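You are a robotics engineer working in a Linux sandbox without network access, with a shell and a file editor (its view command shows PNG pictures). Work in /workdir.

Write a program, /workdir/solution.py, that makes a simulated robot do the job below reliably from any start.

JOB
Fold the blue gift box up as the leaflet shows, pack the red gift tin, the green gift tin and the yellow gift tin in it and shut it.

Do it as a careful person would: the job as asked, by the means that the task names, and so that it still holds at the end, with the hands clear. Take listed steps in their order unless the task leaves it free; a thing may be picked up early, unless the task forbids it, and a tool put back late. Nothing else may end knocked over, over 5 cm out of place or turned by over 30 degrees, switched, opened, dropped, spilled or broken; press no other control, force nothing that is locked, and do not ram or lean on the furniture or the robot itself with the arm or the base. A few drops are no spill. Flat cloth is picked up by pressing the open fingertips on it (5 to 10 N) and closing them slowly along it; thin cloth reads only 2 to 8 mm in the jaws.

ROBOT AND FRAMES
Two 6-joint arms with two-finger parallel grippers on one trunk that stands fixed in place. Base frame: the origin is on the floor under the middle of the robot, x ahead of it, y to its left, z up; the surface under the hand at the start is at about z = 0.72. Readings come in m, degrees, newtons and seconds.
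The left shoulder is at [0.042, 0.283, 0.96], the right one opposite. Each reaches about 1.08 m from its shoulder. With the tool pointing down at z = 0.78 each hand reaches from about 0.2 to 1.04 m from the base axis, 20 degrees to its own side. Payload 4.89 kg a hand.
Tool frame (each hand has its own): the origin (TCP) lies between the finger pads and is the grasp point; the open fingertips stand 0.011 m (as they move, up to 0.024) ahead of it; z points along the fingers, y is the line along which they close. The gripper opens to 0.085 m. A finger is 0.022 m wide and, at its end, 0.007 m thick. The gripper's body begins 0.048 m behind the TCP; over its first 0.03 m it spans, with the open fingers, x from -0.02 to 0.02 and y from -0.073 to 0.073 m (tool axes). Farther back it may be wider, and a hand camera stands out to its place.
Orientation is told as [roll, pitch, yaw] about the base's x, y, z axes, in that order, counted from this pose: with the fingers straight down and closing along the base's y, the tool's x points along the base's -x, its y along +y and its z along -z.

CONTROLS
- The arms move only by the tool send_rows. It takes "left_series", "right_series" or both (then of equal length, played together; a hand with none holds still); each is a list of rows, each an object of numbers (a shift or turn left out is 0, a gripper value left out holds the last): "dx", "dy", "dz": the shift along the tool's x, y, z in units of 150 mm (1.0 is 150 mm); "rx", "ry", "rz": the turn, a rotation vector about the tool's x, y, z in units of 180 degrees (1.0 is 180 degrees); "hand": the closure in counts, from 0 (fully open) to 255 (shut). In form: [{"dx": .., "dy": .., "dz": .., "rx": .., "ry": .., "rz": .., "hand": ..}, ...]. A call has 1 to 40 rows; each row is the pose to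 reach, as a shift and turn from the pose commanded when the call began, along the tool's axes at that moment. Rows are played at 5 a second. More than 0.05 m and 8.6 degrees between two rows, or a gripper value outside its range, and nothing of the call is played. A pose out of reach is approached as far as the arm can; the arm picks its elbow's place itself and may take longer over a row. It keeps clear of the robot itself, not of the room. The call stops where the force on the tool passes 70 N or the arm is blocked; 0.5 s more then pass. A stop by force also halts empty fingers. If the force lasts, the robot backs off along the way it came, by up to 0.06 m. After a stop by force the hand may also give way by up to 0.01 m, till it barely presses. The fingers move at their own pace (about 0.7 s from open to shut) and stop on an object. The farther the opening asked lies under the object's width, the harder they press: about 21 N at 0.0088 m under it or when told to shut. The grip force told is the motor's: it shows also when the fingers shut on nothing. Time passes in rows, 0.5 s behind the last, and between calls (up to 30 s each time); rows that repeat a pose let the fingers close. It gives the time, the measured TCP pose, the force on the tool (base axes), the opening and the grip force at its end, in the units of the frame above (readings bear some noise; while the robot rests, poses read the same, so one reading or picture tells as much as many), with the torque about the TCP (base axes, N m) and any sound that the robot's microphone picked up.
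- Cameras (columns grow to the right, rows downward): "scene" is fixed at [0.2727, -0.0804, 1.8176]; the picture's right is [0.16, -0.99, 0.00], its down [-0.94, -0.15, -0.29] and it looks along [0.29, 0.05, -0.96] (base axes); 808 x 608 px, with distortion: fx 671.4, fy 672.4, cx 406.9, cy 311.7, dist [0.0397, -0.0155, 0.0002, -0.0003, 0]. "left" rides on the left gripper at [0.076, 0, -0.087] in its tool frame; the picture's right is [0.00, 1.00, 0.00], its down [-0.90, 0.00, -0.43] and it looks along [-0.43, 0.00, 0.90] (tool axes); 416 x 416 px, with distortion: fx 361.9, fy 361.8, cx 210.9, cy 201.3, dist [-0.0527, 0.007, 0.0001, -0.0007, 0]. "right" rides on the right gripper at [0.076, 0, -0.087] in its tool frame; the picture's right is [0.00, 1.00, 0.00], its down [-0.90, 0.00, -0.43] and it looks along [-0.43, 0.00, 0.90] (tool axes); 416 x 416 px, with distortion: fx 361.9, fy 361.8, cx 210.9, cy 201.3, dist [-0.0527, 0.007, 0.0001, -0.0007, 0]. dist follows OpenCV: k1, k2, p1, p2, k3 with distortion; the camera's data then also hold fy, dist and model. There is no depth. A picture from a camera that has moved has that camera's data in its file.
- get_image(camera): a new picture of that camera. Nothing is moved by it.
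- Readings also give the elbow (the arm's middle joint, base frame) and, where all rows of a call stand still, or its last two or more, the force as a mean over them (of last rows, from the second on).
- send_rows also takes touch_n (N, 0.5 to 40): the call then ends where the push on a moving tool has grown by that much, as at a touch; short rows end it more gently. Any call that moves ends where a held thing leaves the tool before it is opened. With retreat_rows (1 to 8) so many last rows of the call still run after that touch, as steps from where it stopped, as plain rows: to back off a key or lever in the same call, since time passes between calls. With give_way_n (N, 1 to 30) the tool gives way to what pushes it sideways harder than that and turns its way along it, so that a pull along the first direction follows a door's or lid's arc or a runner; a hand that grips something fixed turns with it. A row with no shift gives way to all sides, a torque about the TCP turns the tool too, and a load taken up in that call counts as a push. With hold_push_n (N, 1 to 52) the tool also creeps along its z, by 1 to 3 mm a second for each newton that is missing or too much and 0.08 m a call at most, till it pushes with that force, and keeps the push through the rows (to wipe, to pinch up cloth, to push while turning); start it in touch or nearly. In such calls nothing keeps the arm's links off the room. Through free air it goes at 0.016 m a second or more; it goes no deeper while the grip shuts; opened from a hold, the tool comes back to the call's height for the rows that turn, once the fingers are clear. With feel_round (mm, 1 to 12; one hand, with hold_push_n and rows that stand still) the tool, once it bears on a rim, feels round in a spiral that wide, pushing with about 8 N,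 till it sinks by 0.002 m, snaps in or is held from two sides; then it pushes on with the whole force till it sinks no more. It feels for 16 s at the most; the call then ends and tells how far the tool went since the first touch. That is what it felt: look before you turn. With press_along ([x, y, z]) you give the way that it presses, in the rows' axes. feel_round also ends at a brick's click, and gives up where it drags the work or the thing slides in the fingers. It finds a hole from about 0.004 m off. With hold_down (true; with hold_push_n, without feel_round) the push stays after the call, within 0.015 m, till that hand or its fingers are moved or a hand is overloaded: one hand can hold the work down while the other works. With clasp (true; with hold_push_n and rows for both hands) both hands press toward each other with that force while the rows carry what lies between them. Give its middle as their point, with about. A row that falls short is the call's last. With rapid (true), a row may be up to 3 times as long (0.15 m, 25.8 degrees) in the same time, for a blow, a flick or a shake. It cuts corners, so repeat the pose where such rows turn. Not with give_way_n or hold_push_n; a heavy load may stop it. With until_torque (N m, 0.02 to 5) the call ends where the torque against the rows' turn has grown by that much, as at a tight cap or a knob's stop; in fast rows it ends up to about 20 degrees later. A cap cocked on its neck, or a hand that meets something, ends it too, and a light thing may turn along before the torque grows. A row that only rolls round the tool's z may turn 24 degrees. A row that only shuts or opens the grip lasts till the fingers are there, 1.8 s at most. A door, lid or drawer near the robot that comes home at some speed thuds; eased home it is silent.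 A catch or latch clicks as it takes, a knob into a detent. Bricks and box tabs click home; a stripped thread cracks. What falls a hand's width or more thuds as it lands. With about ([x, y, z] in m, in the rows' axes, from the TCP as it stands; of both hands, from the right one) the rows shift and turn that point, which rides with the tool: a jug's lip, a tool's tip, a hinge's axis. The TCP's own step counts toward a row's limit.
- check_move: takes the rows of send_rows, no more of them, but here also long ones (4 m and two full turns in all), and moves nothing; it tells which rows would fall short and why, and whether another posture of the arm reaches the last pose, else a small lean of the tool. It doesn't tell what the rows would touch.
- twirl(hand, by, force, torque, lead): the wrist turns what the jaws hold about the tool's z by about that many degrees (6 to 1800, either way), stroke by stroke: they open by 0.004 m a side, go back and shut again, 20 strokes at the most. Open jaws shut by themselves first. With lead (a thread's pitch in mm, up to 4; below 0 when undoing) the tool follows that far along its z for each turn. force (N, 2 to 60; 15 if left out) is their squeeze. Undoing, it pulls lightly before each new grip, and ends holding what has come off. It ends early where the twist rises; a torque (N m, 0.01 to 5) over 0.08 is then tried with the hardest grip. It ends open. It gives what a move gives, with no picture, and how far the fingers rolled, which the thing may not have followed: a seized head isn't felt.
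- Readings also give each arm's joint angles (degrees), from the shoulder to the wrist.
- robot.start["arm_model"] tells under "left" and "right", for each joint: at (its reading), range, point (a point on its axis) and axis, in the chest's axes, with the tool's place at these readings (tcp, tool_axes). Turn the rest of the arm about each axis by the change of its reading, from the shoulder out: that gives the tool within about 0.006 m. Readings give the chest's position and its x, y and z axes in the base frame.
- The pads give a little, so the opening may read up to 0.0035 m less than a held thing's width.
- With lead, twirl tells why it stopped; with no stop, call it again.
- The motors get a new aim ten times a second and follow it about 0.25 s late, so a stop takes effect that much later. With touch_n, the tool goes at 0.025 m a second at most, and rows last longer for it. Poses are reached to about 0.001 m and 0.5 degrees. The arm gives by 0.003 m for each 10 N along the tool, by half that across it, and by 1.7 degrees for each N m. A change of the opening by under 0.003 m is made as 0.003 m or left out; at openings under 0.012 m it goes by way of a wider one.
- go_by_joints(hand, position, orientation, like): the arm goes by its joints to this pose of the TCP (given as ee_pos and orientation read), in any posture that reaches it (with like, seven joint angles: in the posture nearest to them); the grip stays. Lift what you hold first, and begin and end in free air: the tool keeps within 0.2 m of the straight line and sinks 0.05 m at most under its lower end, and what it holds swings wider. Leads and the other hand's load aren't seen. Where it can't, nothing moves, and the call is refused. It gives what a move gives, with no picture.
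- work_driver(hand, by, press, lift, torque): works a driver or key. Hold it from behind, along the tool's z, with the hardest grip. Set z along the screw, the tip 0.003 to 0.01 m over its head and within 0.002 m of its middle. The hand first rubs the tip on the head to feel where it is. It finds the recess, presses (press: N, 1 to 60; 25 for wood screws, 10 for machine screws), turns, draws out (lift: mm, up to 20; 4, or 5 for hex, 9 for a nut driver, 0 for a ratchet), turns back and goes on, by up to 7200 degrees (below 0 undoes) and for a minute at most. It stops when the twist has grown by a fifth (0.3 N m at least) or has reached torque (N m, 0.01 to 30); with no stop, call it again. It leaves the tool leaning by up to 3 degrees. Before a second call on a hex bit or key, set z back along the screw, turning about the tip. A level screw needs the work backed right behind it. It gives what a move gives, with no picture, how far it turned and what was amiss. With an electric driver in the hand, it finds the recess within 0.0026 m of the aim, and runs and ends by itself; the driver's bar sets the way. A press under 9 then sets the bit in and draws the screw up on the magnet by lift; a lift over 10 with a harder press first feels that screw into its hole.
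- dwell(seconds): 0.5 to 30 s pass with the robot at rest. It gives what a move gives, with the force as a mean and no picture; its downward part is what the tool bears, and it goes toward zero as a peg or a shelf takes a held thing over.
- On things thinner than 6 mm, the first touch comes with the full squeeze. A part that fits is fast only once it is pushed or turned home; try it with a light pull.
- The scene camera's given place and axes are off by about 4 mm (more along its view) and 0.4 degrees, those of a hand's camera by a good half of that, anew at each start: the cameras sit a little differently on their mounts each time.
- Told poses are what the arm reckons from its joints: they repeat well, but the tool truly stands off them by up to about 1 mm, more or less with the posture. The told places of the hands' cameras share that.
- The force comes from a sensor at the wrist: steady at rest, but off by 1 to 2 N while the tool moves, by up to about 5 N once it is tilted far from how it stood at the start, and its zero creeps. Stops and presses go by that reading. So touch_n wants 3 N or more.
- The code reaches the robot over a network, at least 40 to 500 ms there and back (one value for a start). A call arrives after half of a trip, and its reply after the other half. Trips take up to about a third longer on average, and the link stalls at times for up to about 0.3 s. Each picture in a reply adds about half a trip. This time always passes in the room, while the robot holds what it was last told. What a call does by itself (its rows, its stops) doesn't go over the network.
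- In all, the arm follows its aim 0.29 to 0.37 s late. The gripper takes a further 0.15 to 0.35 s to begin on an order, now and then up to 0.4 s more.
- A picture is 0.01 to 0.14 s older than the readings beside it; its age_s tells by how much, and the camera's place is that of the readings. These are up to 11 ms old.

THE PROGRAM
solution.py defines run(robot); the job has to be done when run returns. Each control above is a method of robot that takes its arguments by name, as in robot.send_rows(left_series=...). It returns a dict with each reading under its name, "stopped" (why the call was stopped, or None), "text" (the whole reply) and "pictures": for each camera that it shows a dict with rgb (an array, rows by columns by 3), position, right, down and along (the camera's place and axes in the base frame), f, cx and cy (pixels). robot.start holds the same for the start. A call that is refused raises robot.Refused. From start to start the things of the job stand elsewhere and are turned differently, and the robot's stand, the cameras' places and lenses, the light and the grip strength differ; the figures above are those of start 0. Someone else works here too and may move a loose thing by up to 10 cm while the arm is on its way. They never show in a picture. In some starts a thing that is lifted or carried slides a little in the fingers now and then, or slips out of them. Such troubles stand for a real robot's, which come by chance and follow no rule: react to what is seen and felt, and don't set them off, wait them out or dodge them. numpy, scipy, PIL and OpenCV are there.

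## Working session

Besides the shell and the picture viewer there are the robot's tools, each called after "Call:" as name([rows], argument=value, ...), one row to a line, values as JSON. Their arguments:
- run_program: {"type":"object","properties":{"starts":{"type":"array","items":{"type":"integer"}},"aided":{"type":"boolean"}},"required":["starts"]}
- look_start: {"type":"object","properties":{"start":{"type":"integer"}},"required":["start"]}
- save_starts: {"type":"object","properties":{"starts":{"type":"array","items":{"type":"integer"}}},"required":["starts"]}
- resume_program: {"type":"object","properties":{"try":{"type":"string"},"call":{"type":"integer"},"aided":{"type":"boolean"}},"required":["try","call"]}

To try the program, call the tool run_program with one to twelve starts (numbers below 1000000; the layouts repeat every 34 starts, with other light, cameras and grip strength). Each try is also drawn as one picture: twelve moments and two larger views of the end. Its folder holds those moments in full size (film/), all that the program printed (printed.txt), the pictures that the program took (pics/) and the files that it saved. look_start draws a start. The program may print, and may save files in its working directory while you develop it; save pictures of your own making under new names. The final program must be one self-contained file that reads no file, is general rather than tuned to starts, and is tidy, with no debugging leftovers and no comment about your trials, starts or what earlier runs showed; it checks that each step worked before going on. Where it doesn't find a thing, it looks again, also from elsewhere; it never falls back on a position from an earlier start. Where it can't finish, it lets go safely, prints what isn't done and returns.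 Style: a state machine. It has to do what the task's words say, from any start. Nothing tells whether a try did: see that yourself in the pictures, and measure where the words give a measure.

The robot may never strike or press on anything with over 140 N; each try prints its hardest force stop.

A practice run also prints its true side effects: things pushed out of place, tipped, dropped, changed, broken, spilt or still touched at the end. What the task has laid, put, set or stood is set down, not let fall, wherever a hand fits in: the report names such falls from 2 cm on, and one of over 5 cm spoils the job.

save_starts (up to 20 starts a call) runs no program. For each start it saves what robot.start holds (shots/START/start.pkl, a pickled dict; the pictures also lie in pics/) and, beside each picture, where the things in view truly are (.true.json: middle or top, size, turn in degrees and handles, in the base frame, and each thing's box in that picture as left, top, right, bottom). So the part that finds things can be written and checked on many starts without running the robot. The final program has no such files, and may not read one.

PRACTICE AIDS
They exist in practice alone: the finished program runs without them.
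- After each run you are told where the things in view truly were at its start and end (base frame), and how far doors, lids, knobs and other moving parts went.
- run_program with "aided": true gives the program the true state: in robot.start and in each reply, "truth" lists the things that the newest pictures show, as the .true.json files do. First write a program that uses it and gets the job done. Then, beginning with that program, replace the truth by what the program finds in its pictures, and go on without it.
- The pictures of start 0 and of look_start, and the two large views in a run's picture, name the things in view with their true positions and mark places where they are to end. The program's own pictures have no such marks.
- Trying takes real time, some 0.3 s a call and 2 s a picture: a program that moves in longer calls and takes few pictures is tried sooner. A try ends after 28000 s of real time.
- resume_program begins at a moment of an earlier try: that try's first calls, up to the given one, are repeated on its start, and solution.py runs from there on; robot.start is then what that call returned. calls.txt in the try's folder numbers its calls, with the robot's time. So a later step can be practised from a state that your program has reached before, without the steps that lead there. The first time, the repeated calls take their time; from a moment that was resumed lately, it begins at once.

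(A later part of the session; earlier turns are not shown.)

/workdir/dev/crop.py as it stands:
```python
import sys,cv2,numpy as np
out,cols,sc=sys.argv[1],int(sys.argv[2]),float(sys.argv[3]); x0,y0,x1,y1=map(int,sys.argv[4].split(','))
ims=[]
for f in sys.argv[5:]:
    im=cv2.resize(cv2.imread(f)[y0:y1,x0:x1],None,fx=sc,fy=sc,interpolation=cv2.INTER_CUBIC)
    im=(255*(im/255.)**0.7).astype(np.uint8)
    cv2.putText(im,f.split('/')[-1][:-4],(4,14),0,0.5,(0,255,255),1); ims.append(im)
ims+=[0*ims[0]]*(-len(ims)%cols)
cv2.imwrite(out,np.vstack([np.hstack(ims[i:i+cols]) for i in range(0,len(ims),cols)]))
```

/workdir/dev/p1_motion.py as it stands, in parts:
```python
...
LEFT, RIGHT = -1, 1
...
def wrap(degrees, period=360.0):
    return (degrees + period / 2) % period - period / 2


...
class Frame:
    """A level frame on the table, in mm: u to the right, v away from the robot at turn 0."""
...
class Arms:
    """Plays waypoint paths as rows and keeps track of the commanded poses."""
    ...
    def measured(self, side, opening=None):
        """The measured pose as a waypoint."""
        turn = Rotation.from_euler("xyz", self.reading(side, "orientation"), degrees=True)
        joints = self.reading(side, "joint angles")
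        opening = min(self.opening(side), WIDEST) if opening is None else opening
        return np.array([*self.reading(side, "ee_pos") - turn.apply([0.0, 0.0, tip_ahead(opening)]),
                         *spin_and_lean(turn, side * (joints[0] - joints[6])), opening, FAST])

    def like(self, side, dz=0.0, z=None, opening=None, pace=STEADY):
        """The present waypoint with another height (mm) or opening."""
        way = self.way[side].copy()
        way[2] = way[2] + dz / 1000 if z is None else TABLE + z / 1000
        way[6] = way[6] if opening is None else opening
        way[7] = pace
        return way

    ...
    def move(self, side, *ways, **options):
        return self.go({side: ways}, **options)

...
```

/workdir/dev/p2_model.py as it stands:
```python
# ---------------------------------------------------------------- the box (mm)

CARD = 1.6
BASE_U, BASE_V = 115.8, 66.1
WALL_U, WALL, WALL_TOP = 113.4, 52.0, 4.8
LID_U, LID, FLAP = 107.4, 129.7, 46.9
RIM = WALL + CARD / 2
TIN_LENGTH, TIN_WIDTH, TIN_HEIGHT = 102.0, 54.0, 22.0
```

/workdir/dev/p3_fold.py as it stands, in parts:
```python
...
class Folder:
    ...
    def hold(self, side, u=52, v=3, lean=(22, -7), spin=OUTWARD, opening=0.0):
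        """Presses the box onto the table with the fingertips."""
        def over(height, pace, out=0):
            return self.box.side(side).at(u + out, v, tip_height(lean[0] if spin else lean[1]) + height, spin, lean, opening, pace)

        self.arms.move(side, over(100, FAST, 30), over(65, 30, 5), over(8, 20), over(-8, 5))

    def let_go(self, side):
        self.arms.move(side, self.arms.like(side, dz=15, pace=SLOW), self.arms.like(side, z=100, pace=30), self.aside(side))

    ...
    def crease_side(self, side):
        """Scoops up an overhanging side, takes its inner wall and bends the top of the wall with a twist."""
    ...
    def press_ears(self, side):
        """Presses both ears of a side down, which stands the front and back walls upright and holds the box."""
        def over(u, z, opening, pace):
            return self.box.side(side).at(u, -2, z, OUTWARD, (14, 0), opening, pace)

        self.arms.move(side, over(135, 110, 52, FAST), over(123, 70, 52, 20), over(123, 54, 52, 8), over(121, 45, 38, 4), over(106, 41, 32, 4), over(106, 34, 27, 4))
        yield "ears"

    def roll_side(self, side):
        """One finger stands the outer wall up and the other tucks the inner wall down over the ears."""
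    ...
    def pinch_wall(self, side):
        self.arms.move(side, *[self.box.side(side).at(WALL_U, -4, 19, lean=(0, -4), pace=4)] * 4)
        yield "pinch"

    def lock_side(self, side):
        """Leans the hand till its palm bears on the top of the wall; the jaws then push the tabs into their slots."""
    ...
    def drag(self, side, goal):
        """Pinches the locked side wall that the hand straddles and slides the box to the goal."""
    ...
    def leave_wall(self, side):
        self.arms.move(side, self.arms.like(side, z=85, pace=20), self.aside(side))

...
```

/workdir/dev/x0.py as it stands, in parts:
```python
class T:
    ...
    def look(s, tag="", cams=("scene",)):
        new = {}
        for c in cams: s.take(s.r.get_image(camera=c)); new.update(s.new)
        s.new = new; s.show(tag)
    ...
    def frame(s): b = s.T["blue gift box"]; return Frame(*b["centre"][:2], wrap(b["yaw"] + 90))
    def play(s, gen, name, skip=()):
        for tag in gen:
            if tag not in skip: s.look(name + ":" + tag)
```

```bash
cd /workdir/dev; cat p3_fold.py
```

```text
# ---------------------------------------------------------------- folding
# Paths are given in the box's frame, seen from the working hand: u points to that hand's side.

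CLEAR = 260             # height (mm) at which a hand passes over the standing lid
INWARD = -90            # spin with the camera toward the other hand
OUTWARD = 90
ALONG_U, ALONG_V, UPRIGHT = np.eye(3)


def tip_height(lean):
    """Height of the fingertips' middle when their lowest edge lies on the card."""
    return CARD + 11 * abs(sin(lean))


def push_point(hinge, toward, angle, reach, stand_off):
    """(along, z) of a point that lies behind a panel which has turned by angle about its hinge."""
    return (hinge + toward * (reach * cos(angle) + stand_off * sin(angle)),
            CARD / 2 + reach * sin(angle) - stand_off * cos(angle))


class Folder:
    def __init__(self, arms, box, edge):
        self.arms, self.box, self.edge = arms, box, edge

    def edge_v(self, side, u):
        """Where the table's edge passes under the box at this u."""
        frame = self.box.side(side)
        return (self.edge - frame.world((u, 0))[0]) * 1000 / frame.axes[0, 1]

    def aside(self, side):
        """Where a hand waits beside the box."""
        return self.box.side(side).at(250, -30, 140, lean=(20, -8), pace=FAST)

    def hold(self, side, u=52, v=3, lean=(22, -7), spin=OUTWARD, opening=0.0):
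        """Presses the box onto the table with the fingertips."""
        def over(height, pace, out=0):
            return self.box.side(side).at(u + out, v, tip_height(lean[0] if spin else lean[1]) + height, spin, lean, opening, pace)

        self.arms.move(side, over(100, FAST, 30), over(65, 30, 5), over(8, 20), over(-8, 5))

    def let_go(self, side):
        self.arms.move(side, self.arms.like(side, dz=15, pace=SLOW), self.arms.like(side, z=100, pace=30), self.aside(side))

    def slide(self, goal, points):
        """Presses both hands on the card at points {side: (u, v)} and slides it to the goal."""
        start = self.box

        def on(frame, side, height, pace):
            way = frame.at(*points[side], CARD + height, pace=pace)
            way[3] = side * 45 + (frame.turn - (start.turn + goal.turn) / 2)
            return way

        frames = [Frame(*(start.origin + share * (goal.origin - start.origin)), start.turn + share * (goal.turn - start.turn))
                  for share in np.linspace(0, 1, 8)]
        self.arms.go({side: [on(start, side, 100, FAST), on(start, side, 8, 25), on(start, side, -3, 4)] +
                      [on(frame, side, -3, 10) for frame in frames] + [on(goal, side, 8, SLOW), on(goal, side, 120, 30)]
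                      for side in HAND})
        self.box = goal

    def behind_lid(self, angle, pace=STEADY, more_u=0):
        u, reach, stand_off, spin, *lean = (np.interp(angle, [40, 88, 125], column) for column in (
            [88, 88, 20], [120, 110, 95], [12, 10, 7], [-70, -20, 0], [75, 55, 25], [0, 28, 22]))
        return self.box.side(LEFT).at(u + more_u, *push_point(BASE_V, 1, angle, reach, stand_off), spin, lean, pace=pace)

    def raise_back(self):
        """Rocks the base over the table's edge so that the lid rises, gets a finger under it and stands it up."""
        arms, behind = self.arms, self.behind_lid
        edge = self.edge_v(RIGHT, 65)
        self.hold(RIGHT, 65, edge - 3, (30, 0), OUTWARD, 36)
        flat = arms.way[RIGHT]
        rock = [self.box.side(RIGHT).swung(flat, (0, edge, 0), ALONG_U, angle) for angle in sweep(0, 30, 4)]
        start = behind(34, 30, 100)
        arms.go({RIGHT: [flat, *rock], LEFT: [start + [0, 0, 0.08, 0, 0, 0, 0, 15], start]})
        arms.move(LEFT, behind(34, 25))
        yield "rocked"
        arms.move(RIGHT, *rock[::-1])
        arms.move(LEFT, *map(behind, sweep(34, 92)), behind(92))
        yield "92"
        arms.move(LEFT, *[behind(angle, 25) for angle in sweep(92, 34)])
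        self.let_go(RIGHT)
        yield "rest"

    def fold_back(self):
        """Overfolds the back wall so that it springs back to nearly upright."""
        arms, behind, at = self.arms, self.behind_lid, self.box.side(LEFT).at
        self.hold(RIGHT, 156, self.edge_v(RIGHT, 156) + 8, (52, 0), INWARD, 36)
        above = at(0, 36, 44, 0, (20, 15), pace=STEADY)
        arms.move(LEFT, *map(behind, sweep(34, 130)), above, at(0, 34, 28, 0, (20, 0), pace=8), *[at(0, 34, 8, 0, (20, 0), pace=4)] * 2)
        yield "over"
        arms.move(LEFT, at(0, 30, 28, 0, (20, 5), pace=10), *[behind(angle, 25) for angle in sweep(138, 72, 12)], behind(72, 30, 170), self.aside(LEFT))
        self.let_go(RIGHT)
        yield "rest"

    def fold_front(self):
        """Lifts the overhanging front wall from below and overfolds it."""
        def tip(v, z, lean=33, pace=STEADY):
            return self.box.side(LEFT).at(65, v - 11 * cos(lean), z - 11 * sin(lean), lean=(10, -lean), pace=pace)

        def behind(angle, pace=8, reach=42):
            return tip(*push_point(-BASE_V, -1, angle, reach, CARD / 2), np.interp(angle, [70, 130], [33, 18]), pace)

        self.hold(RIGHT, 55, 12, (14, -16), 0)
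        self.arms.move(LEFT, tip(-128, 90, 20, FAST), tip(-130, 0, 25, 25), tip(-116, -32, 30), tip(-104, -32), tip(-104, -12, pace=7),
                       *map(behind, sweep(0, 130, 12)), tip(-18, 40, 8, SLOW), *[tip(-10, 13, 8, 4)] * 2)
        yield "over"
        self.arms.move(LEFT, tip(-18, 40, 8, 10), *[behind(angle, STEADY) for angle in sweep(130, 75, 18)], behind(75, STEADY, 100), self.aside(LEFT))
        yield "rest"

    def fold_ear(self, side, toward, wall_angle):
        """Sweeps the ear of the front (toward = -1) or back (1) wall far in, so that it springs back to square."""
        up = np.array([0, toward * cos(wall_angle), sin(wall_angle)])
        inward = np.array([0, -toward * sin(wall_angle), cos(wall_angle)])
        root = np.array([WALL_U, toward * BASE_V, CARD / 2]) + 26 * up

        def behind(angle, pace=12, reach=44, lift=0):
            along, normal = cos(angle) * ALONG_U + sin(angle) * inward, cos(angle) * inward - sin(angle) * ALONG_U
            stand_off = 11 * abs(cos(angle)) + 6 * abs(sin(angle))
            return self.box.side(side).at(*root + reach * along - stand_off * normal + lift * UPRIGHT,
                                          lean=(42, np.interp(angle, [30, 120], [0, -toward * 16 - 6])), pace=pace)

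        self.arms.move(side, behind(0, FAST, 150, 80), behind(-45, 30, 110, 40), behind(-80, 25, 75), behind(-80, STEADY),
                       *map(behind, sweep(-65, 152, 15)), behind(152))
        yield "over"
        self.arms.move(side, *[behind(angle, 20) for angle in sweep(152, 65, 25)], behind(50, 25, 65, 20),
                       behind(25, 30, 130, 70))
        yield "rest"

    def crease_side(self, side):
        """Scoops up an overhanging side, takes its inner wall and bends the top of the wall with a twist."""
        at = self.box.side(side).at
        edge = self.edge_v(side, 220) - 27

        def fork(outer, inner, v=-8.0, opening=0.0, reach=28, off=0.0, pace=8):
            u, z = np.sum([push_point(BASE_U, 1, outer, WALL, 0), push_point(0, 1, (outer + inner) / 2, WALL_TOP, 0),
                           push_point(0, 1, inner, reach, off), (0, -CARD)], 0)
            return at(u, v, z, lean=(90 - inner, 0), opening=opening, pace=pace)

        def scoop(u, z, pace=STEADY):
            return at(u - 20 * cos(56), edge, z + 20 * sin(56), lean=(56, -8), opening=40, pace=pace)

        self.arms.move(side, scoop(260, 80, FAST), scoop(250, 5, 25), scoop(235, -7), scoop(203, -22), scoop(203, -5),
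                       fork(25, 34, edge, 40, off=-17), fork(34, 34, edge, 40, off=-19),
                       fork(34, 34, opening=16, off=-7), *[fork(34, 34)] * 4)
        yield "fork"
        self.arms.move(side, *[fork(np.interp(inner, [34, 100], [34, 12]), inner) for inner in sweep(34, 128, 7.7)], fork(12, 128))
        yield "twist"
        self.arms.move(side, *[fork(outer, np.interp(outer, [12, 70], [128, 125])) for outer in sweep(12, 70, 10)], fork(70, 125))
        yield "raise"
        self.arms.move(side, *[fork(outer, outer + 57) for outer in sweep(68, 36, 7.7)], *[fork(36, 93, opening=40)] * 3,
                       fork(36, 93, opening=40, reach=75, pace=STEADY))
        yield "rest"

    def press_ears(self, side):
        """Presses both ears of a side down, which stands the front and back walls upright and holds the box."""
        def over(u, z, opening, pace):
            return self.box.side(side).at(u, -2, z, OUTWARD, (14, 0), opening, pace)

        self.arms.move(side, over(135, 110, 52, FAST), over(123, 70, 52, 20), over(123, 54, 52, 8), over(121, 45, 38, 4), over(106, 41, 32, 4), over(106, 34, 27, 4))
        yield "ears"

    def roll_side(self, side):
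        """One finger stands the outer wall up and the other tucks the inner wall down over the ears."""
        at = self.box.side(side).at

        def astride(outer, inner, pace=SLOW):
            (u, z), (du, dz) = np.add(outer, inner) / 2, np.subtract(outer, inner)
            return at(u, -4, z, lean=(math.degrees(math.atan2(-dz, du)), -4), opening=math.hypot(du, dz), pace=pace)

        def behind(angle, reach=38, pace=8):
            outer = push_point(BASE_U, 1, angle, reach, 1)
            return astride(outer, np.add(outer, (-80 * cos(50), 80 * sin(50))), pace)

        face = BASE_U + 1.5
        self.arms.move(side, behind(50, 125, 25), behind(18, 85, STEADY), behind(20, 48), *map(behind, sweep(35, 88, 12)),
                       astride((face, 37), (86, 86)), astride((face, 37), (84, 62)), astride((face, 35), (82, 45)))
        yield "level"
        self.arms.move(side, astride((face, 28), (82, 28)), astride((face, 22), (94, 22), 4), astride((face + 3, 20), (104, 20), 4))
        yield "down"

    def pinch_wall(self, side):
        self.arms.move(side, *[self.box.side(side).at(WALL_U, -4, 19, lean=(0, -4), pace=4)] * 4)
        yield "pinch"

    def lock_side(self, side):
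        """Leans the hand till its palm bears on the top of the wall; the jaws then push the tabs into their slots."""
        arms, at = self.arms, self.box.side(side).at

        def astride(z, opening=16.0, pace=3):
            return at(WALL_U, 47, z, lean=(0, -53), opening=opening, pace=pace)

        heard = arms.clicks
        arms.move(side, *[at(WALL_U, -4, 19, lean=(0, -4), opening=16)] * 4)
        arms.move(side, at(WALL_U, 18, 23, lean=(0, -30), opening=16, pace=SLOW), astride(31, pace=SLOW), astride(20, pace=SLOW), astride(9))
        yield "palm"
        arms.move(side, *[astride(9, 0)] * 4)
        yield "shut"
        if arms.clicks == heard:
            arms.move(side, astride(1, 0), *[astride(1)] * 4)
            yield "harder"
        arms.move(side, *[arms.like(side, opening=20)] * 3, astride(31, 20, SLOW), at(WALL_U, 5, 28, lean=(0, -15), opening=20, pace=STEADY))
        yield "open"

    def drag(self, side, goal):
        """Pinches the locked side wall that the hand straddles and slides the box to the goal."""
        def astride(frame, opening, z=28, pace=10):
            return frame.side(side).at(WALL_U, 5, z, lean=(0, -15), opening=opening, pace=pace)

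        self.arms.move(side, *[astride(self.box, 0)] * 4, *[astride(goal, 0)] * 2, *[astride(goal, 24)] * 4)
        self.box = goal
        yield "dragged"

    def leave_wall(self, side):
        self.arms.move(side, self.arms.like(side, z=85, pace=20), self.aside(side))

    def flap_grip(self, side, lid, fold=0.0, opening=0.0, reach=19, pace=10):
        """The pose of a hand that holds the tuck flap, with the lid that far from shut and the flap folded so far."""
        lean = lid - 90 - fold
        upright = self.box.side(side).at(40 + 0.2 * reach, BASE_V + 3, RIM + LID + reach, OUTWARD, (11, 0), opening, pace)
        folded = self.box.side(side).swung(upright, (0, BASE_V + 3, RIM + LID), ALONG_U, fold)
        return self.box.side(side).swung(folded, (0, BASE_V + 3, RIM), ALONG_U, 90 - lid)

    def pinch_lid(self, side, lid=93):
        """Takes the standing lid by its tuck flap."""
        self.arms.move(side, self.arms.like(side, z=CLEAR, pace=FAST), self.flap_grip(side, lid, 0, 75, 80, FAST),
                       self.flap_grip(side, lid, 0, 75, pace=20), *[self.flap_grip(side, lid)] * 5)
        yield "pinch"

    def release_lid(self, side):
        arms = self.arms
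        arms.move(side, *[arms.like(side, opening=50)] * 4, arms.like(side, z=CLEAR, opening=50, pace=25),
                  self.box.side(side).at(250, -30, CLEAR, lean=(20, -8), pace=FAST))

    def fold_wing(self, side, lid_angle=87, most=172):
        """Sweeps a wing of the standing lid far in, so that it springs back to nearly square."""
        root = np.array([LID_U, BASE_V + 125 * cos(lid_angle), 125])

        def behind(angle, pace=10, reach=30, lift=0):
            along, normal = cos(angle) * ALONG_U - sin(angle) * ALONG_V, -cos(angle) * ALONG_V - sin(angle) * ALONG_U
            stand_off = 11 * abs(cos(angle)) + 6 * abs(sin(angle))
            return self.box.side(side).at(*root + reach * along - stand_off * normal + lift * UPRIGHT,
                                          lean=(50, np.interp(angle, [30, 120], [0, -20])), pace=pace)

        self.arms.move(side, behind(0, FAST, 140, 30), behind(-25, 25, 80), behind(-40, STEADY, 36), *map(behind, sweep(-20, most, 15)), behind(most))
        yield "over"
        self.arms.move(side, *[behind(angle, 20) for angle in sweep(most, 65, 25)], behind(50, 25, 65, 10), behind(25, 30, 130, 30))
        yield "rest"

    def fold_flap(self, lid=93, most=138):
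        """The right hand, which holds the tuck flap, lays the lid back and overfolds the flap."""
        arms, grip = self.arms, self.flap_grip
        arms.move(RIGHT, *[grip(RIGHT, angle, angle - lid + 8 * (angle > lid)) for angle in sweep(lid, 168, 5)],
                  *[grip(RIGHT, 168, fold) for fold in sweep(85, most, 7)], grip(RIGHT, 168, most))
        yield "over"
        arms.move(RIGHT, *[grip(RIGHT, 168, fold) for fold in sweep(most, 76, 7)], *[grip(RIGHT, angle, 76) for angle in sweep(168, 112, 6)])
        yield "back"
        arms.move(RIGHT, *[grip(RIGHT, 112, 76, 30)] * 4, grip(RIGHT, 112, 76, 30, 70, STEADY))
        yield "rest"

    def shut_lid(self):
        """The right hand lowers the lid and tucks its flap in behind the front wall; the left one backs the box."""
        arms, at = self.arms, self.box.side(RIGHT).at

        def on_lid(angle, reach, off=CARD):
            return np.array([BASE_V - reach * cos(angle) + off * sin(angle), RIM + reach * sin(angle) + off * cos(angle)])

        def on_flap(angle, fold, reach=27):
            return on_lid(angle, LID + reach * cos(fold) + CARD * sin(fold), -reach * sin(fold) + CARD * cos(fold))

        def astride(rear, front, pace=SLOW):
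            (v, z), (dv, dz) = (rear + front) / 2, rear - front
            return at(5, v, z, OUTWARD, (8, math.degrees(math.atan2(-dz, dv))), math.hypot(dv, dz), pace)

        def lowering(angle, pace=10):
            rear, lean = on_lid(angle, LID - 36), np.interp(angle, [30, 70], [8, 0])
            if angle > 80:
                rear = on_lid(angle, LID) - (0, np.interp(angle, [80, 130], [35, 16]))
            return astride(rear, rear - 84 * np.array([cos(lean), sin(lean)]), pace)

        def tucking(angle, fold):
            return astride(on_lid(angle, LID - 36), on_flap(angle, fold), 3)

        def backing(gap, z, pace):
            return self.box.side(LEFT).at(-2 + max(0, z - 28), BASE_V + 12 + gap, z, lean=(45, 4), pace=pace)

        above = lowering(142, FAST) + [0, 0, 0.11, 0, 0, 0, 0, 0]
        arms.move(RIGHT, arms.like(RIGHT, z=CLEAR - 20, pace=30), above, lowering(142, STEADY), *map(lowering, sweep(136, 60, 6)))
        yield "60"
        arms.move(RIGHT, *map(lowering, sweep(60, 30, 5)))
        yield "30"
        arms.move(LEFT, self.box.side(LEFT).at(230, 90, 130, lean=(45, 4), pace=FAST), backing(20, 90, FAST), backing(15, 28, 20), backing(1, 28, SLOW))
        arms.move(RIGHT, *[tucking(30, 72)] * 2, tucking(29, 85), tucking(28, 97), *[tucking(27, 108)] * 2)
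        yield "tucked"
        arms.move(RIGHT, tucking(22, 108), tucking(17, 106))
        yield "in"
        rear = on_lid(17, LID - 36)
        arms.move(RIGHT, *[astride(rear, rear - 70 * np.array([cos(15), sin(15)]))] * 3,
                  *[astride(on_lid(angle, LID - 36), on_lid(angle, LID - 36) - 70 * np.array([cos(15), sin(15)])) for angle in sweep(17, 0, 4)])
        yield "down"
        arms.go({LEFT: [backing(15, 28, STEADY), backing(20, 90, 25), self.aside(LEFT)], RIGHT: [arms.like(RIGHT, dz=20), arms.like(RIGHT, z=100)]})
        yield "free"

    def press_lid(self):
        at = self.box.side(RIGHT).at
        self.arms.move(RIGHT, at(0, -48, 95, pace=30), at(0, -48, 64, pace=10), *[at(0, -48, 46, pace=3)] * 2)
        yield "pressed"
        self.arms.move(RIGHT, at(0, -48, 64, pace=SLOW), at(0, -48, 110, pace=30), self.aside(RIGHT))
        yield "end"

    def spread(self, side):
        """Opens the jaws between two packed tins, which pushes them apart to make room for the third."""
        def between(z, opening, pace):
            return self.box.at(0, 4, z, lean=(0, -10), opening=opening, pace=pace)

        self.arms.move(side, between(100, 0, FAST), between(40, 0, 20), between(12, 0, 8), *[between(12, opening, 8) for opening in sweep(14, 66, 7)],
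                       *[between(12, 66, 8)] * 2, *[between(12, 50, 8)] * 2, between(100, 50, 20))
        yield "spread"

    def take_tin(self, side, tin):
        def over(z, opening, pace):
            return tin.at(0, 0, z, lean=(0, -10), opening=opening, pace=pace)

        self.arms.move(side, self.arms.like(side, z=120, pace=FAST), over(100, 80, FAST), over(35, 80, 25), over(9, 80, 10), *[over(9, 44, 10)] * 4)
        yield "grip"
        self.arms.move(side, over(20, 44, SLOW), over(48, 44, STEADY), carrying=True)
        yield "lifted"

    def put_tin(self, side, u):
        def over(z, opening=44, pace=STEADY):
            return self.box.at(u, 4, z, lean=(0, -10), opening=opening, pace=pace)

        at = self.box.side(side).at
        self.arms.move(side, at(260, -15, 48, lean=(0, -10), opening=44, pace=30), at(190, -5, 80, lean=(0, -10), opening=44, pace=25), over(80, pace=25), over(20), over(9.5, pace=3), carrying=True)
        yield "down"
        self.arms.move(side, *[over(9.5, 61)] * 4, over(30, 61, 8), over(100, 61, 25))
        yield "put"
```

```bash
cd /workdir/dev; cat x0.py x1.py t2.py t6.py drv.py cam.py
```

```text
class T:
    def __init__(s, robot, arms): s.r = robot; s.A = arms; s.T = {}; s.take(robot.start)
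    def take(s, rep):
        t = rep.get("truth") or []
        if isinstance(t, dict): t = t["things"]
        s.new = {x["name"]: x for x in t}; s.T.update(s.new)
    def look(s, tag="", cams=("scene",)):
        new = {}
        for c in cams: s.take(s.r.get_image(camera=c)); new.update(s.new)
        s.new = new; s.show(tag)
    def show(s, tag=""):
        b = s.new.get("blue gift box"); R = s.A.reply
        print(f"{tag} t={R['time']:.0f}", (b["centre"], b["yaw"], b["tilt"]) if b else None, " ".join(f"{s.ab(n)}={t['now']:.0f}" for n, t in s.new.items() if "now" in t and abs(t["now"]) > 1),
              "F", np.round(R["left_force"]).astype(int), np.round(R["right_force"]).astype(int), "clicks", s.A.clicks)
    def ab(s, n): return "".join(w[0] for w in n.split()[3:]) if len(n.split()) > 4 else n.split()[3]
    def angle(s, k): return next(t["now"] for n, t in s.T.items() if "now" in t and s.ab(n) == k)
    def frame(s): b = s.T["blue gift box"]; return Frame(*b["centre"][:2], wrap(b["yaw"] + 90))
    def play(s, gen, name, skip=()):
        for tag in gen:
            if tag not in skip: s.look(name + ":" + tag)
def run(robot):
    A = Arms(robot); t = T(robot, A); EDGE = 0.555; ALL = ("scene", "left", "right")
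    t.look("start"); F = Folder(A, t.frame(), EDGE)
    A.way[RIGHT][6] = 0
    try:
        for tag in F.lock_side(RIGHT):
            if tag == "loose": A.way[RIGHT] = A.measured(RIGHT, 13)
            print(A.opening(RIGHT), F.box.local(A.measured(RIGHT)[:3]).round(1), round((A.measured(RIGHT)[2] - TABLE) * 1000, 1), A.measured(RIGHT)[3:6].round(), A.reading(RIGHT, "torque").round(2), [l for l in A.reply["text"].splitlines() if "sound" in l or "click" in l])
            t.look(tag, ALL if tag in ("free",) else ("scene",))
    except Setback as e: print(e); t.look("setback", ALL)
from drv import *
S=Sim(edge=0.555,c=(0.694,0.019),yaw=-86.7)
src="".join(open(f).read() for f in ("p1_motion.py","p2_model.py","p3_fold.py","x0.py","x1.py"))
open("../solution.py","w").write(src)
H={}; exec(src,H); H["T"].show=lambda s,tag: (S.report(tag), setattr(S,"A",s.A))
H["run"](S); S.dump("folded",S.A.way)
from drv import *
E=0.5; c=(E+0.09,0.03)
S=Sim(edge=E,c=c,yaw=-90,tins=dict(red=(c[0]+.004,c[1]+.046,0),green=(c[0]+.004,c[1]-.046,0),yellow=(0.8,0.4,30)),angles=dict(bw=87,fw=87,lfe=90,lbe=90,rfe=90,rbe=90,row=90,rwt=90,riw=90,low=90,lwt=90,liw=90))
A=Arms(S); F=Folder(A,Frame(*c,0),E)
A.go({s:[F.aside(s)] for s in HAND}); S.report("start")
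play(S,F.spread(RIGHT)); print([(F.box.local(t["centre"]).round(1),round(t["yaw"])) for t in S.truth()[-3:]]); A.move(RIGHT,F.aside(RIGHT)); play(S,F.take_tin(LEFT,Frame(0.8,0.4,30))); play(S,F.put_tin(LEFT,0)); A.move(LEFT,F.aside(LEFT))
V=dict(az=-130,el=25,dist=0.8,at=(0,20,110))
for sd in (RIGHT,LEFT):
    play(S,F.pinch_lid(-sd)); play(S,F.fold_wing(sd),("over",) if sd>0 else (),**V); sd>0 and F.release_lid(-sd); S.report("released")
A.move(LEFT,F.aside(LEFT))
V=dict(az=-10,el=10,dist=0.8,at=(0,20,110))
play(S,F.fold_flap(),"all",**V); S.dump("flap",A.way)
play(S,F.shut_lid(),"all",**V); play(S,F.press_lid(),"all",**V); S.save(4)
import sys, time
from sim import *
G = {}
exec("".join(open(f).read() for f in ("p1_motion.py", "p2_model.py", "p3_fold.py")), G); globals().update({k: v for k, v in G.items() if not k.startswith("__")})
def make(load=None, edge=0.50, off=(0, 0, 0), over=28, **kw):
    S = Sim(edge=edge, c=(edge + over / 1000, 0.03), **kw); way = S.load(load) if load else None
    A = Arms(S)
    if way: A.way = way
    F = Folder(A, Frame(edge + over / 1000 + off[0] / 1000, 0.03 + off[1] / 1000, off[2]), edge); return S, A, F
def play(S, gen, snaps=(), **view):
    try:
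        for tag in gen:
            S.report(tag)
            if snaps == "all" or tag in snaps: S.snap(tag, **view)
    except Setback as e: S.report("SETBACK " + str(e)); S.snap("setback", **view)
import numpy as np, cv2, pickle, json
def project(pic, P):
    d = np.asarray(P, float) - pic["position"]
    z = np.maximum(d @ pic["along"], 1e-3); x = d @ pic["right"] / z; y = d @ pic["down"] / z
    k1, k2, p1, p2, k3 = pic["dist"]; r2 = np.minimum(x * x + y * y, 1.5)
    g = 1 + r2 * (k1 + r2 * (k2 + r2 * k3))
    return np.stack([pic["f"] * (x * g + 2 * p1 * x * y + p2 * (r2 + 2 * x * x)) + pic["cx"], pic["fy"] * (y * g + p1 * (r2 + 2 * y * y) + 2 * p2 * x * y) + pic["cy"]], -1)
def ortho(pic, o, ex, ey, nx, ny):
    j, i = np.meshgrid(np.arange(nx), np.arange(ny))
    P = np.array(o) + j[..., None] * np.array(ex) + i[..., None] * np.array(ey)
    uv = project(pic, P).astype(np.float32)
    return cv2.remap(pic["rgb"], uv[..., 0], uv[..., 1], cv2.INTER_CUBIC)
def start(s): return pickle.load(open(f"/workdir/shots/{s}/start.pkl", "rb"))
def truth(s):
    T = {}
    for c in ["left", "right", "scene"]:
        for t in json.load(open(f"/workdir/shots/{s}/pics/000_{c}.true.json"))["things"]: T[t["name"]] = t
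    return T
def loadpic(path):
    d = json.load(open(path[:-4] + ".json"))
    d = {k: (np.array(v, float) if isinstance(v, list) else v) for k, v in d.items()}
    d["rgb"] = cv2.imread(path)[..., ::-1].copy(); return d
```

```bash
cd /workdir/dev; sed -n 45,80p ../runs/015_start31/calls.txt; cat ../runs/015_start31/printed.txt | tail -20; cat > x1.py <<'EOF'
def run(robot):
    A = Arms(robot); t = T(robot, A); EDGE = 0.555; ALL = ("scene", "left", "right")
    A.way[LEFT][6] = 0
    A.move(LEFT, A.like(LEFT, dz=30)); A.way[LEFT] = A.measured(LEFT, 0)
    A.move(LEFT, A.like(LEFT, z=100)); t.look("start"); F = Folder(A, t.frame(), EDGE)
    def tin(name):
        x = t.T[name + " gift tin"]; return Frame(*x["centre"][:2], wrap(x["yaw"], 180))
    try:
        t.play(F.press_ears(LEFT), "ears")
        t.play(F.roll_side(RIGHT), "roll"); t.play(F.pinch_wall(RIGHT), "pinch")
        A.move(LEFT, A.like(LEFT, z=100)); F.hold(LEFT); t.look("held")
        t.play(F.lock_side(RIGHT), "lock"); F.leave_wall(RIGHT); F.let_go(LEFT); t.look("one", ALL); F.box = t.frame()
        F.hold(RIGHT); t.play(F.crease_side(LEFT), "crease"); t.play(F.roll_side(LEFT), "roll"); t.play(F.pinch_wall(LEFT), "pinch")
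        t.play(F.lock_side(LEFT), "lock"); F.let_go(RIGHT); t.look("two"); F.box = t.frame()
        t.play(F.drag(LEFT, Frame(EDGE + 0.09, 0, 0)), "drag"); F.leave_wall(LEFT); t.look("open", ALL)
    except Setback as e: print(e); t.look("setback", ALL)
EOF
cat p1_motion.py p2_model.py p3_fold.py x0.py x1.py > ../solution.py
```

```text
45 140.6 s send_rows
46 144.5 s send_rows
47 144.7 s get_image
48 151.9 s send_rows
49 152.1 s get_image
50 156.0 s send_rows
51 156.2 s get_image
52 159.9 s send_rows
53 160.2 s get_image
54 164.7 s send_rows
55 164.9 s get_image
56 170.6 s send_rows
57 170.8 s get_image
58 171.2 s get_image
59 171.7 s get_image
60 173.8 s send_rows
61 174.0 s get_image
62 174.3 s get_image
63 174.6 s get_image
64 175.9 s send_rows
65 176.1 s get_image
66 176.4 s get_image
67 176.8 s get_image
68 178.1 s send_rows
69 178.3 s get_image
70 178.6 s get_image
71 178.9 s get_image
72 181.2 s send_rows
73 181.5 s get_image
74 181.8 s get_image
75 182.1 s get_image
76 185.6 s send_rows
77 185.8 s get_image
78 186.1 s get_image
79 186.4 s get_image
80 190.8 s send_rows
crease:raise t=160 ([0.573, -0.001, 0.721], -89.0, 0) riw=49 rwt=6 lbe=77 lfe=78 rfe=84 row=71 rbe=84 bw=75 fw=77 F [ 0  2 20] [-1 -1  4] clicks 0
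crease:rest t=165 ([0.573, -0.001, 0.721], -89.0, 0) lbe=77 lfe=78 riw=51 bw=75 fw=77 rwt=5 rfe=76 row=34 F [-1  2 20] [ 0 -1  0] clicks 0
up t=171 ([0.573, -0.001, 0.721], -89.0, 0) riw=51 rwt=5 row=87 rfe=89 rbe=89 lbe=77 lfe=78 bw=74 fw=77 F [-1  2 20] [-2 -2 -2] clicks 0
level t=174 ([0.573, -0.001, 0.721], -89.0, 0) rwt=8 riw=76 row=89 rfe=89 rbe=90 lbe=77 lfe=78 bw=75 fw=76 F [-1  2 20] [-2 -2  1] clicks 0
level2 t=176 ([0.573, -0.001, 0.721], -89.0, 0) rwt=8 riw=87 row=90 rfe=90 rbe=90 lbe=77 lfe=78 bw=76 fw=76 F [ 0  2 20] [-1 -2  4] clicks 0
level3 t=178 ([0.573, -0.001, 0.721], -89.0, 0) rwt=11 riw=93 row=91 rfe=92 rbe=91 lbe=77 lfe=78 bw=77 fw=77 F [ 0  2 20] [ 0 -3  6] clicks 0
down t=181 ([0.573, -0.001, 0.721], -89.0, 0) riw=109 rwt=18 row=90 rfe=90 rbe=90 lbe=77 lfe=78 bw=79 fw=79 F [ 1  2 19] [-6 -1 24] clicks 0
pinch t=186 ([0.573, -0.001, 0.721], -89.0, 0) rwt=59 riw=120 row=90 rfe=90 rbe=90 lbe=77 lfe=78 bw=83 fw=83 F [ 0  1 19] [-3 -1 15] clicks 0
free t=191 ([0.573, -0.001, 0.721], -89.0, 0) lbe=77 lfe=78 bw=84 fw=84 llw=12 rwt=30 riw=69 F [ 0  3 20] [ 0 -1  0] clicks 0
swapped t=201 ([0.572, -0.001, 0.721], -89.0, 0) rbe=82 rfe=83 row=50 riw=69 bw=83 rwt=30 fw=84 llw=12 F [1 1 0] [-3 -2 17] clicks 0
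crease:twist t=213 ([0.573, 0.0, 0.721], -90.0, 0) liw=100 lfe=78 low=16 lbe=77 rbe=80 rfe=82 row=50 riw=69 rwt=30 bw=81 fw=83 F [-2  6  0] [-1  0 16] clicks 0
crease:rest t=222 ([0.573, 0.0, 0.721], -90.0, 0) row=50 rbe=77 rfe=79 riw=69 liw=52 rwt=30 bw=77 fw=79 lwt=4 llw=12 lfe=78 F [ 0 -1  0] [-1 -2 16] clicks 0
up t=228 ([0.573, 0.0, 0.721], -90.0, 0) liw=52 low=83 lfe=88 lbe=88 row=50 rbe=76 riw=69 rfe=78 rwt=30 bw=75 fw=78 F [1 4 2] [-1 -1 16] clicks 0
level t=230 ([0.573, -0.001, 0.721], -90.0, 0) liw=78 low=89 lfe=89 lbe=89 row=50 rbe=76 riw=69 rfe=78 rwt=30 bw=75 fw=78 F [2 2 2] [-1 -1 16] clicks 0
level2 t=232 ([0.573, -0.001, 0.721], -90.0, 0) lwt=7 liw=87 low=90 lfe=90 lbe=91 row=50 rbe=76 rfe=78 riw=69 rwt=30 bw=76 F [1 1 4] [-1 -1 16] clicks 0
level3 t=234 ([0.573, -0.001, 0.721], -90.0, 0) lwt=8 liw=97 low=91 lfe=92 lbe=92 rbe=76 row=48 rfe=77 riw=69 rwt=30 bw=77 F [1 1 5] [-1 -2 16] clicks 0
down t=236 ([0.573, 0.0, 0.721], -90.0, 0) liw=110 low=90 lfe=90 lbe=90 rbe=77 row=46 rfe=77 riw=69 bw=79 rwt=30 fw=79 F [-2 -2 18] [ 0 -1 16] clicks 0
pinch t=240 ([0.573, 0.0, 0.721], -90.0, 0) lwt=58 liw=120 low=90 lfe=90 lbe=90 rbe=80 rfe=80 row=44 riw=69 bw=83 fw=83 F [-2 -1 17] [ 0 -1 16] clicks 0
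free t=245 ([0.573, 0.0, 0.721], -90.0, 0) rbe=80 rfe=81 row=44 riw=69 bw=83 fw=84 rwt=30 liw=68 llw=12 F [1 1 0] [-1 -1 16] clicks 0
end t=250 ([0.573, -0.001, 0.721], -90.0, 0) rwt=30 riw=69 liw=68 llw=12 row=44 low=50 rfe=81 lfe=82 rbe=80 lbe=82 lwt=29 F [1 1 0] [0 0 0] clicks 0
```

Call:
resume_program(try="runs/015_start31", call=54, aided=true)

```text
start 31: the program ran to its end; ended at 294 s after 62 calls; force stops 0; side effects: none; picture: runs/023_start31/film.png
truly, at the start (base frame, m): blue gift box middle [0.694, 0.019, 0.721], turned -87.0 degrees; red gift tin middle [0.671, -0.384, 0.731], turned 179.0 degrees; blue gift box inside top [0.698, 0.02, 0.722], turned -87.0 degrees; green gift tin middle [0.825, -0.295, 0.731], turned -81.0 degrees; yellow gift tin middle [0.856, 0.404, 0.731], turned 53.0 degrees; blue gift box right front ear middle [0.61, -0.127, 0.721], turned to -0.0 degrees (shut 90.0, open 0.0); blue gift box left inner wall middle [0.685, 0.217, 0.721], turned to 0.0 degrees (shut 90.0, open 0.0); blue gift box right inner wall middle [0.703, -0.179, 0.721], turned to 0.0 degrees (shut 90.0, open 0.0); blue gift box left wall top middle [0.686, 0.189, 0.721], turned to 0.0 degrees (shut 90.0, open 0.0); blue gift box right wall top middle [0.701, -0.151, 0.721], turned to 0.0 degrees (shut 90.0, open 0.0); blue gift box left outer wall middle [0.687, 0.161, 0.721], turned to 0.0 degrees (shut 90.0, open 0.0); blue gift box right outer wall middle [0.7, -0.122, 0.721], turned to 0.0 degrees (shut 90.0, open 0.0); blue gift box left front ear middle [0.597, 0.158, 0.721], turned to -0.0 degrees (shut 90.0, open 0.0); blue gift box left back ear middle [0.778, 0.166, 0.721], turned to 0.0 degrees (shut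 90.0, open 0.0); blue gift box front wall middle [0.602, 0.015, 0.721], turned to 0.0 degrees (shut 90.0, open 0.0); blue gift box right back ear middle [0.791, -0.119, 0.721], turned to 0.0 degrees (shut 90.0, open 0.0)
truly, at the end (base frame, m): blue gift box middle [0.667, 0.0, 0.721], turned -90.0 degrees; red gift tin middle [0.671, -0.384, 0.731], turned 179.0 degrees; blue gift box inside top [0.671, 0.0, 0.722], turned -90.0 degrees; green gift tin middle [0.825, -0.295, 0.731], turned -81.0 degrees; yellow gift tin middle [0.856, 0.404, 0.731], turned 53.0 degrees; blue gift box left lid wing middle [0.738, 0.127, 0.841], turned to 8.3 degrees (shut 90.0, open 0.0); blue gift box left wall top middle [0.667, 0.114, 0.773], turned to 91.4 degrees (shut 90.0, open 0.0); blue gift box left front ear middle [0.629, 0.114, 0.747], turned to 89.6 degrees (shut 90.0, open 0.0); blue gift box right inner wall middle [0.667, -0.178, 0.756], turned to 61.5 degrees (shut 90.0, open 0.0); blue gift box left outer wall middle [0.667, 0.116, 0.747], turned to 89.5 degrees (shut 90.0, open 0.0); blue gift box left inner wall middle [0.667, 0.111, 0.747], turned to 87.8 degrees (shut 90.0, open 0.0); blue gift box right front ear middle [0.628, -0.12, 0.747], turned to 75.4 degrees (shut 90.0, open 0.0); blue gift box right wall top middle [0.667, -0.169, 0.731], turned to 4.2 degrees (shut 90.0, open 0.0); blue gift box right outer wall middle [0.667, -0.141, 0.726], turned to 10.3 degrees (shut 90.0, open 0.0); blue gift box right lid wing middle [0.74, -0.127, 0.841], turned to -0.0 degrees (shut 90.0, open 0.0); blue gift box right back ear middle [0.706, -0.121, 0.747], turned to 75.4 degrees (shut 90.0, open 0.0)
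truly, parts that move: blue gift box right front ear turns from 90 (shut) to 0 (open) degrees: -0 at the start, -0 to 89.4 on the way, 75.4 at the end; blue gift box left inner wall turns from 90 (shut) to 0 (open) degrees: 0 at the start, -3.3 to 124.7 on the way, 87.8 at the end; blue gift box right inner wall turns from 90 (shut) to 0 (open) degrees: 0 at the start, 0 to 67.3 on the way, 61.5 at the end; blue gift box left wall top turns from 90 (shut) to 0 (open) degrees: 0 at the start, -2.4 to 93.2 on the way, 91.4 at the end; blue gift box right wall top turns from 90 (shut) to 0 (open) degrees: 0 at the start, 0 to 5.4 on the way, 4.2 at the end; blue gift box left outer wall turns from 90 (shut) to 0 (open) degrees: 0 at the start, 0 to 90.8 on the way, 89.5 at the end; blue gift box right outer wall turns from 90 (shut) to 0 (open) degrees: 0 at the start, -0.1 to 33.9 on the way, 10.3 at the end; blue gift box left front ear turns from 90 (shut) to 0 (open) degrees: -0 at the start, -0 to 107.6 on the way, 89.6 at the end
=76 lfe=78 riw=62 lbe=77 fw=92 bw=80 F [1 1 3] [ 4 -2 21] clicks 0
lock:open t=215 ([0.574, 0.005, 0.721], -91.0, 0) rbe=77 rfe=76 row=10 riw=62 rwt=4 lfe=78 lbe=77 fw=85 bw=80 F [0 1 4] [ 0 -1  0] clicks 0
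one t=222 ([0.574, 0.004, 0.721], -91.0, 0) riw=62 rwt=4 llw=8 lfe=78 rfe=76 row=10 rbe=76 F [1 1 1] [ 0  0 -1] clicks 0
crease:fork t=236 ([0.575, 0.004, 0.721], -92.0, 0) liw=-3 lwt=-2 rfe=76 rbe=76 row=10 low=40 fw=82 bw=79 lfe=78 rwt=4 lbe=77 F [1 5 3] [-3 -2 17] clicks 0
crease:twist t=240 ([0.576, 0.005, 0.721], -92.0, 0) liw=96 lfe=78 low=17 lwt=14 lbe=77 rfe=76 rbe=76 row=10 fw=82 bw=79 rwt=4 F [-1 -2 -2] [-1  0 16] clicks 0
crease:raise t=244 ([0.576, 0.005, 0.722], -92.0, 0) liw=49 lwt=6 rfe=76 rbe=76 lfe=85 low=69 row=10 lbe=84 fw=79 bw=76 llw=8 F [-1  0 -6] [-1  0 17] clicks 0
crease:rest t=249 ([0.576, 0.005, 0.721], -92.0, 0) rfe=76 rbe=76 row=10 liw=48 fw=79 bw=76 rwt=4 lwt=5 llw=8 riw=62 lfe=78 F [0 0 0] [-1  0 16] clicks 0
roll:level t=256 ([0.576, 0.005, 0.721], -92.0, 0) lwt=7 liw=87 low=91 lfe=92 lbe=91 rfe=76 rbe=76 row=10 fw=78 bw=75 rwt=4 F [-1  2  7] [-1  0 15] clicks 0
roll:down t=260 ([0.576, 0.006, 0.721], -92.0, 0) lwt=16 liw=109 low=90 lfe=90 lbe=90 rfe=76 rbe=76 row=10 fw=79 bw=78 rwt=4 F [ -4 -18  24] [ 0  3 15] clicks 0
pinch:pinch t=262 ([0.576, 0.007, 0.721], -92.0, 0) lwt=30 liw=116 low=90 lfe=90 lbe=90 rfe=76 rbe=76 row=10 fw=81 bw=81 rwt=4 F [  0 -13   9] [ 0  5 16] clicks 0
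lock:palm t=270 ([0.591, 0.007, 0.721], -98.0, 0) liw=123 low=90 lwt=52 lfe=90 lbe=90 rfe=76 rbe=75 row=10 fw=84 bw=84 rwt=4 F [-1 10 29] [ 0 -2  2] clicks 0
lock:shut t=273 ([0.596, 0.007, 0.721], -96.0, 0) liw=125 low=90 lwt=55 lfe=90 lbe=90 rfe=76 rbe=75 row=10 fw=84 bw=84 rwt=4 F [ 4  8 30] [ 0 -1  1] clicks 0
lock:harder t=276 ([0.597, 0.007, 0.721], -95.0, 0) liw=88 low=91 lwt=92 lfe=90 lbe=90 rfe=76 rbe=75 fw=85 row=10 bw=85 rwt=4 F [ 2  6 41] [ 0 -1  0] clicks 1
lock:open t=281 ([0.598, 0.007, 0.721], -95.0, 0) lfe=90 lwt=93 liw=86 low=90 rfe=76 lbe=90 rbe=75 fw=87 row=10 bw=87 rwt=4 F [ 1 -1 -1] [-1 -1  2] clicks 1
two t=285 ([0.598, 0.007, 0.721], -95.0, 0) lfe=90 lwt=93 liw=86 low=90 lbe=90 fw=87 llw=8 bw=87 riw=62 F [ 1 -1 -1] [0 0 0] clicks 1
drag:dragged t=290 ([0.667, 0.0, 0.721], -90.0, 0) lwt=91 lfe=90 liw=88 low=90 lbe=90 llw=8 fw=87 bw=87 riw=62 rfe=75 F [0 0 0] [ 0  0 -1] clicks 1
open t=293 ([0.667, 0.0, 0.721], -90.0, 0) llw=8 lwt=91 lfe=90 riw=62 low=90 liw=88 rfe=75 lbe=90 rwt=4 row=10 rbe=75 F [1 0 0] [ 0 -1 -1] clicks 1
```

```bash
cd /workdir; cat runs/023_start31/printed.txt | head -20; cat runs/023_start31/calls.txt | head -20; ls runs/023_start31/pics | head -50
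```

```text
start t=168 ([0.572, -0.001, 0.721], -89.0, 0) riw=51 rwt=5 llw=12 rfe=76 lbe=77 lfe=78 row=34 rbe=76 bw=75 fw=77 F [1 1 1] [0 0 0] clicks 0
ears:ears t=172 ([0.572, -0.001, 0.721], -89.0, 0) lfe=100 lbe=94 llw=5 riw=51 rfe=76 rbe=76 fw=92 F [ 0  1 13] [0 0 0] clicks 0
roll:level t=180 ([0.572, 0.001, 0.721], -89.0, 0) rfe=87 lfe=103 lbe=97 rbe=81 riw=67 rwt=5 llw=6 F [ 0  1 12] [-1 -2  1] clicks 0
roll:down t=183 ([0.573, 0.002, 0.721], -89.0, 0) rfe=87 lfe=104 rbe=82 lbe=97 riw=67 rwt=5 llw=6 F [ 1  1 10] [ -6 -11  26] clicks 0
pinch:pinch t=185 ([0.573, 0.005, 0.721], -89.0, 0) rfe=86 lfe=108 rbe=84 lbe=100 riw=67 rwt=5 llw=7 F [ 0  1 11] [ -3 -11  26] clicks 0
held t=191 ([0.573, 0.005, 0.721], -89.0, 0) rfe=87 rbe=85 lbe=100 riw=67 rwt=5 lfe=78 fw=91 bw=92 F [-4  2 19] [-2 -7 26] clicks 0
lock:palm t=200 ([0.572, 0.005, 0.721], -90.0, 0) rbe=77 rwt=4 rfe=75 riw=62 lfe=78 lbe=77 fw=91 bw=81 F [0 2 3] [ 0 -2  4] clicks 0
lock:shut t=207 ([0.574, 0.005, 0.721], -91.0, 0) rbe=84 row=2 rwt=4 rfe=80 riw=62 lfe=78 lbe=77 fw=91 bw=80 F [1 0 4] [ 0 -1  4] clicks 0
lock:harder t=210 ([0.574, 0.005, 0.721], -91.0, 0) rbe=78 rwt=4 rfe=76 lfe=78 riw=62 lbe=77 fw=92 bw=80 F [1 1 3] [ 4 -2 21] clicks 0
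lock:open t=215 ([0.574, 0.005, 0.721], -91.0, 0) rbe=77 rfe=76 row=10 riw=62 rwt=4 lfe=78 lbe=77 fw=85 bw=80 F [0 1 4] [ 0 -1  0] clicks 0
one t=222 ([0.574, 0.004, 0.721], -91.0, 0) riw=62 rwt=4 llw=8 lfe=78 rfe=76 row=10 rbe=76 F [1 1 1] [ 0  0 -1] clicks 0
crease:fork t=236 ([0.575, 0.004, 0.721], -92.0, 0) liw=-3 lwt=-2 rfe=76 rbe=76 row=10 low=40 fw=82 bw=79 lfe=78 rwt=4 lbe=77 F [1 5 3] [-3 -2 17] clicks 0
crease:twist t=240 ([0.576, 0.005, 0.721], -92.0, 0) liw=96 lfe=78 low=17 lwt=14 lbe=77 rfe=76 rbe=76 row=10 fw=82 bw=79 rwt=4 F [-1 -2 -2] [-1  0 16] clicks 0
crease:raise t=244 ([0.576, 0.005, 0.722], -92.0, 0) liw=49 lwt=6 rfe=76 rbe=76 lfe=85 low=69 row=10 lbe=84 fw=79 bw=76 llw=8 F [-1  0 -6] [-1  0 17] clicks 0
crease:rest t=249 ([0.576, 0.005, 0.721], -92.0, 0) rfe=76 rbe=76 row=10 liw=48 fw=79 bw=76 rwt=4 lwt=5 llw=8 riw=62 lfe=78 F [0 0 0] [-1  0 16] clicks 0
roll:level t=256 ([0.576, 0.005, 0.721], -92.0, 0) lwt=7 liw=87 low=91 lfe=92 lbe=91 rfe=76 rbe=76 row=10 fw=78 bw=75 rwt=4 F [-1  2  7] [-1  0 15] clicks 0
roll:down t=260 ([0.576, 0.006, 0.721], -92.0, 0) lwt=16 liw=109 low=90 lfe=90 lbe=90 rfe=76 rbe=76 row=10 fw=79 bw=78 rwt=4 F [ -4 -18  24] [ 0  3 15] clicks 0
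pinch:pinch t=262 ([0.576, 0.007, 0.721], -92.0, 0) lwt=30 liw=116 low=90 lfe=90 lbe=90 rfe=76 rbe=76 row=10 fw=81 bw=81 rwt=4 F [  0 -13   9] [ 0  5 16] clicks 0
lock:palm t=270 ([0.591, 0.007, 0.721], -98.0, 0) liw=123 low=90 lwt=52 lfe=90 lbe=90 rfe=76 rbe=75 row=10 fw=84 bw=84 rwt=4 F [-1 10 29] [ 0 -2  2] clicks 0
lock:shut t=273 ([0.596, 0.007, 0.721], -96.0, 0) liw=125 low=90 lwt=55 lfe=90 lbe=90 rfe=76 rbe=75 row=10 fw=84 bw=84 rwt=4 F [ 4  8 30] [ 0 -1  1] clicks 0
1 7.5 s send_rows
2 8.0 s get_image
3 12.5 s send_rows
4 18.9 s send_rows
5 20.8 s send_rows
6 21.0 s get_image
7 23.6 s send_rows
8 28.0 s send_rows
9 28.2 s get_image
10 31.9 s send_rows
11 33.4 s send_rows
12 35.4 s send_rows
13 35.6 s get_image
14 35.9 s get_image
15 43.5 s send_rows
16 51.6 s send_rows
17 51.9 s get_image
18 52.4 s get_image
19 52.7 s get_image
20 59.8 s send_rows
077_scene.json
077_scene.png
079_scene.json
079_scene.png
081_scene.json
081_scene.png
083_scene.json
083_scene.png
085_scene.json
085_scene.png
088_scene.json
088_scene.png
092_scene.json
092_scene.png
094_scene.json
094_scene.png
096_scene.json
096_scene.png
098_scene.json
098_scene.png
101_scene.json
101_scene.png
102_left.json
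102_left.png
103_right.json
103_right.png
107_scene.json
107_scene.png
109_scene.json
109_scene.png
111_scene.json
111_scene.png
113_scene.json
113_scene.png
115_scene.json
115_scene.png
117_scene.json
117_scene.png
119_scene.json
119_scene.png
123_scene.json
123_scene.png
125_scene.json
125_scene.png
127_scene.json
127_scene.png
129_scene.json
129_scene.png
131_scene.json
131_scene.png
```

View /workdir/runs/023_start31/film.png

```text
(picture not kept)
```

```bash
cd /workdir/dev; P=../runs/023_start31/pics; python crop.py ../v/a.png 2 2.2 150,270,450,500 $P/077_scene.png $P/079_scene.png $P/081_scene.png $P/083_scene.png; sed -n 70,90p ../runs/023_start31/calls.txt
```

```text
70 196.8 s send_rows
71 200.0 s send_rows
72 200.2 s get_image
73 206.8 s send_rows
74 207.0 s get_image
75 209.8 s send_rows
76 210.0 s get_image
77 215.0 s send_rows
78 215.2 s get_image
79 217.6 s send_rows
80 222.0 s send_rows
81 222.2 s get_image
82 222.6 s get_image
83 222.9 s get_image
84 228.0 s send_rows
85 235.7 s send_rows
86 235.9 s get_image
87 239.8 s send_rows
88 240.0 s get_image
89 244.0 s send_rows
90 244.2 s get_image
```

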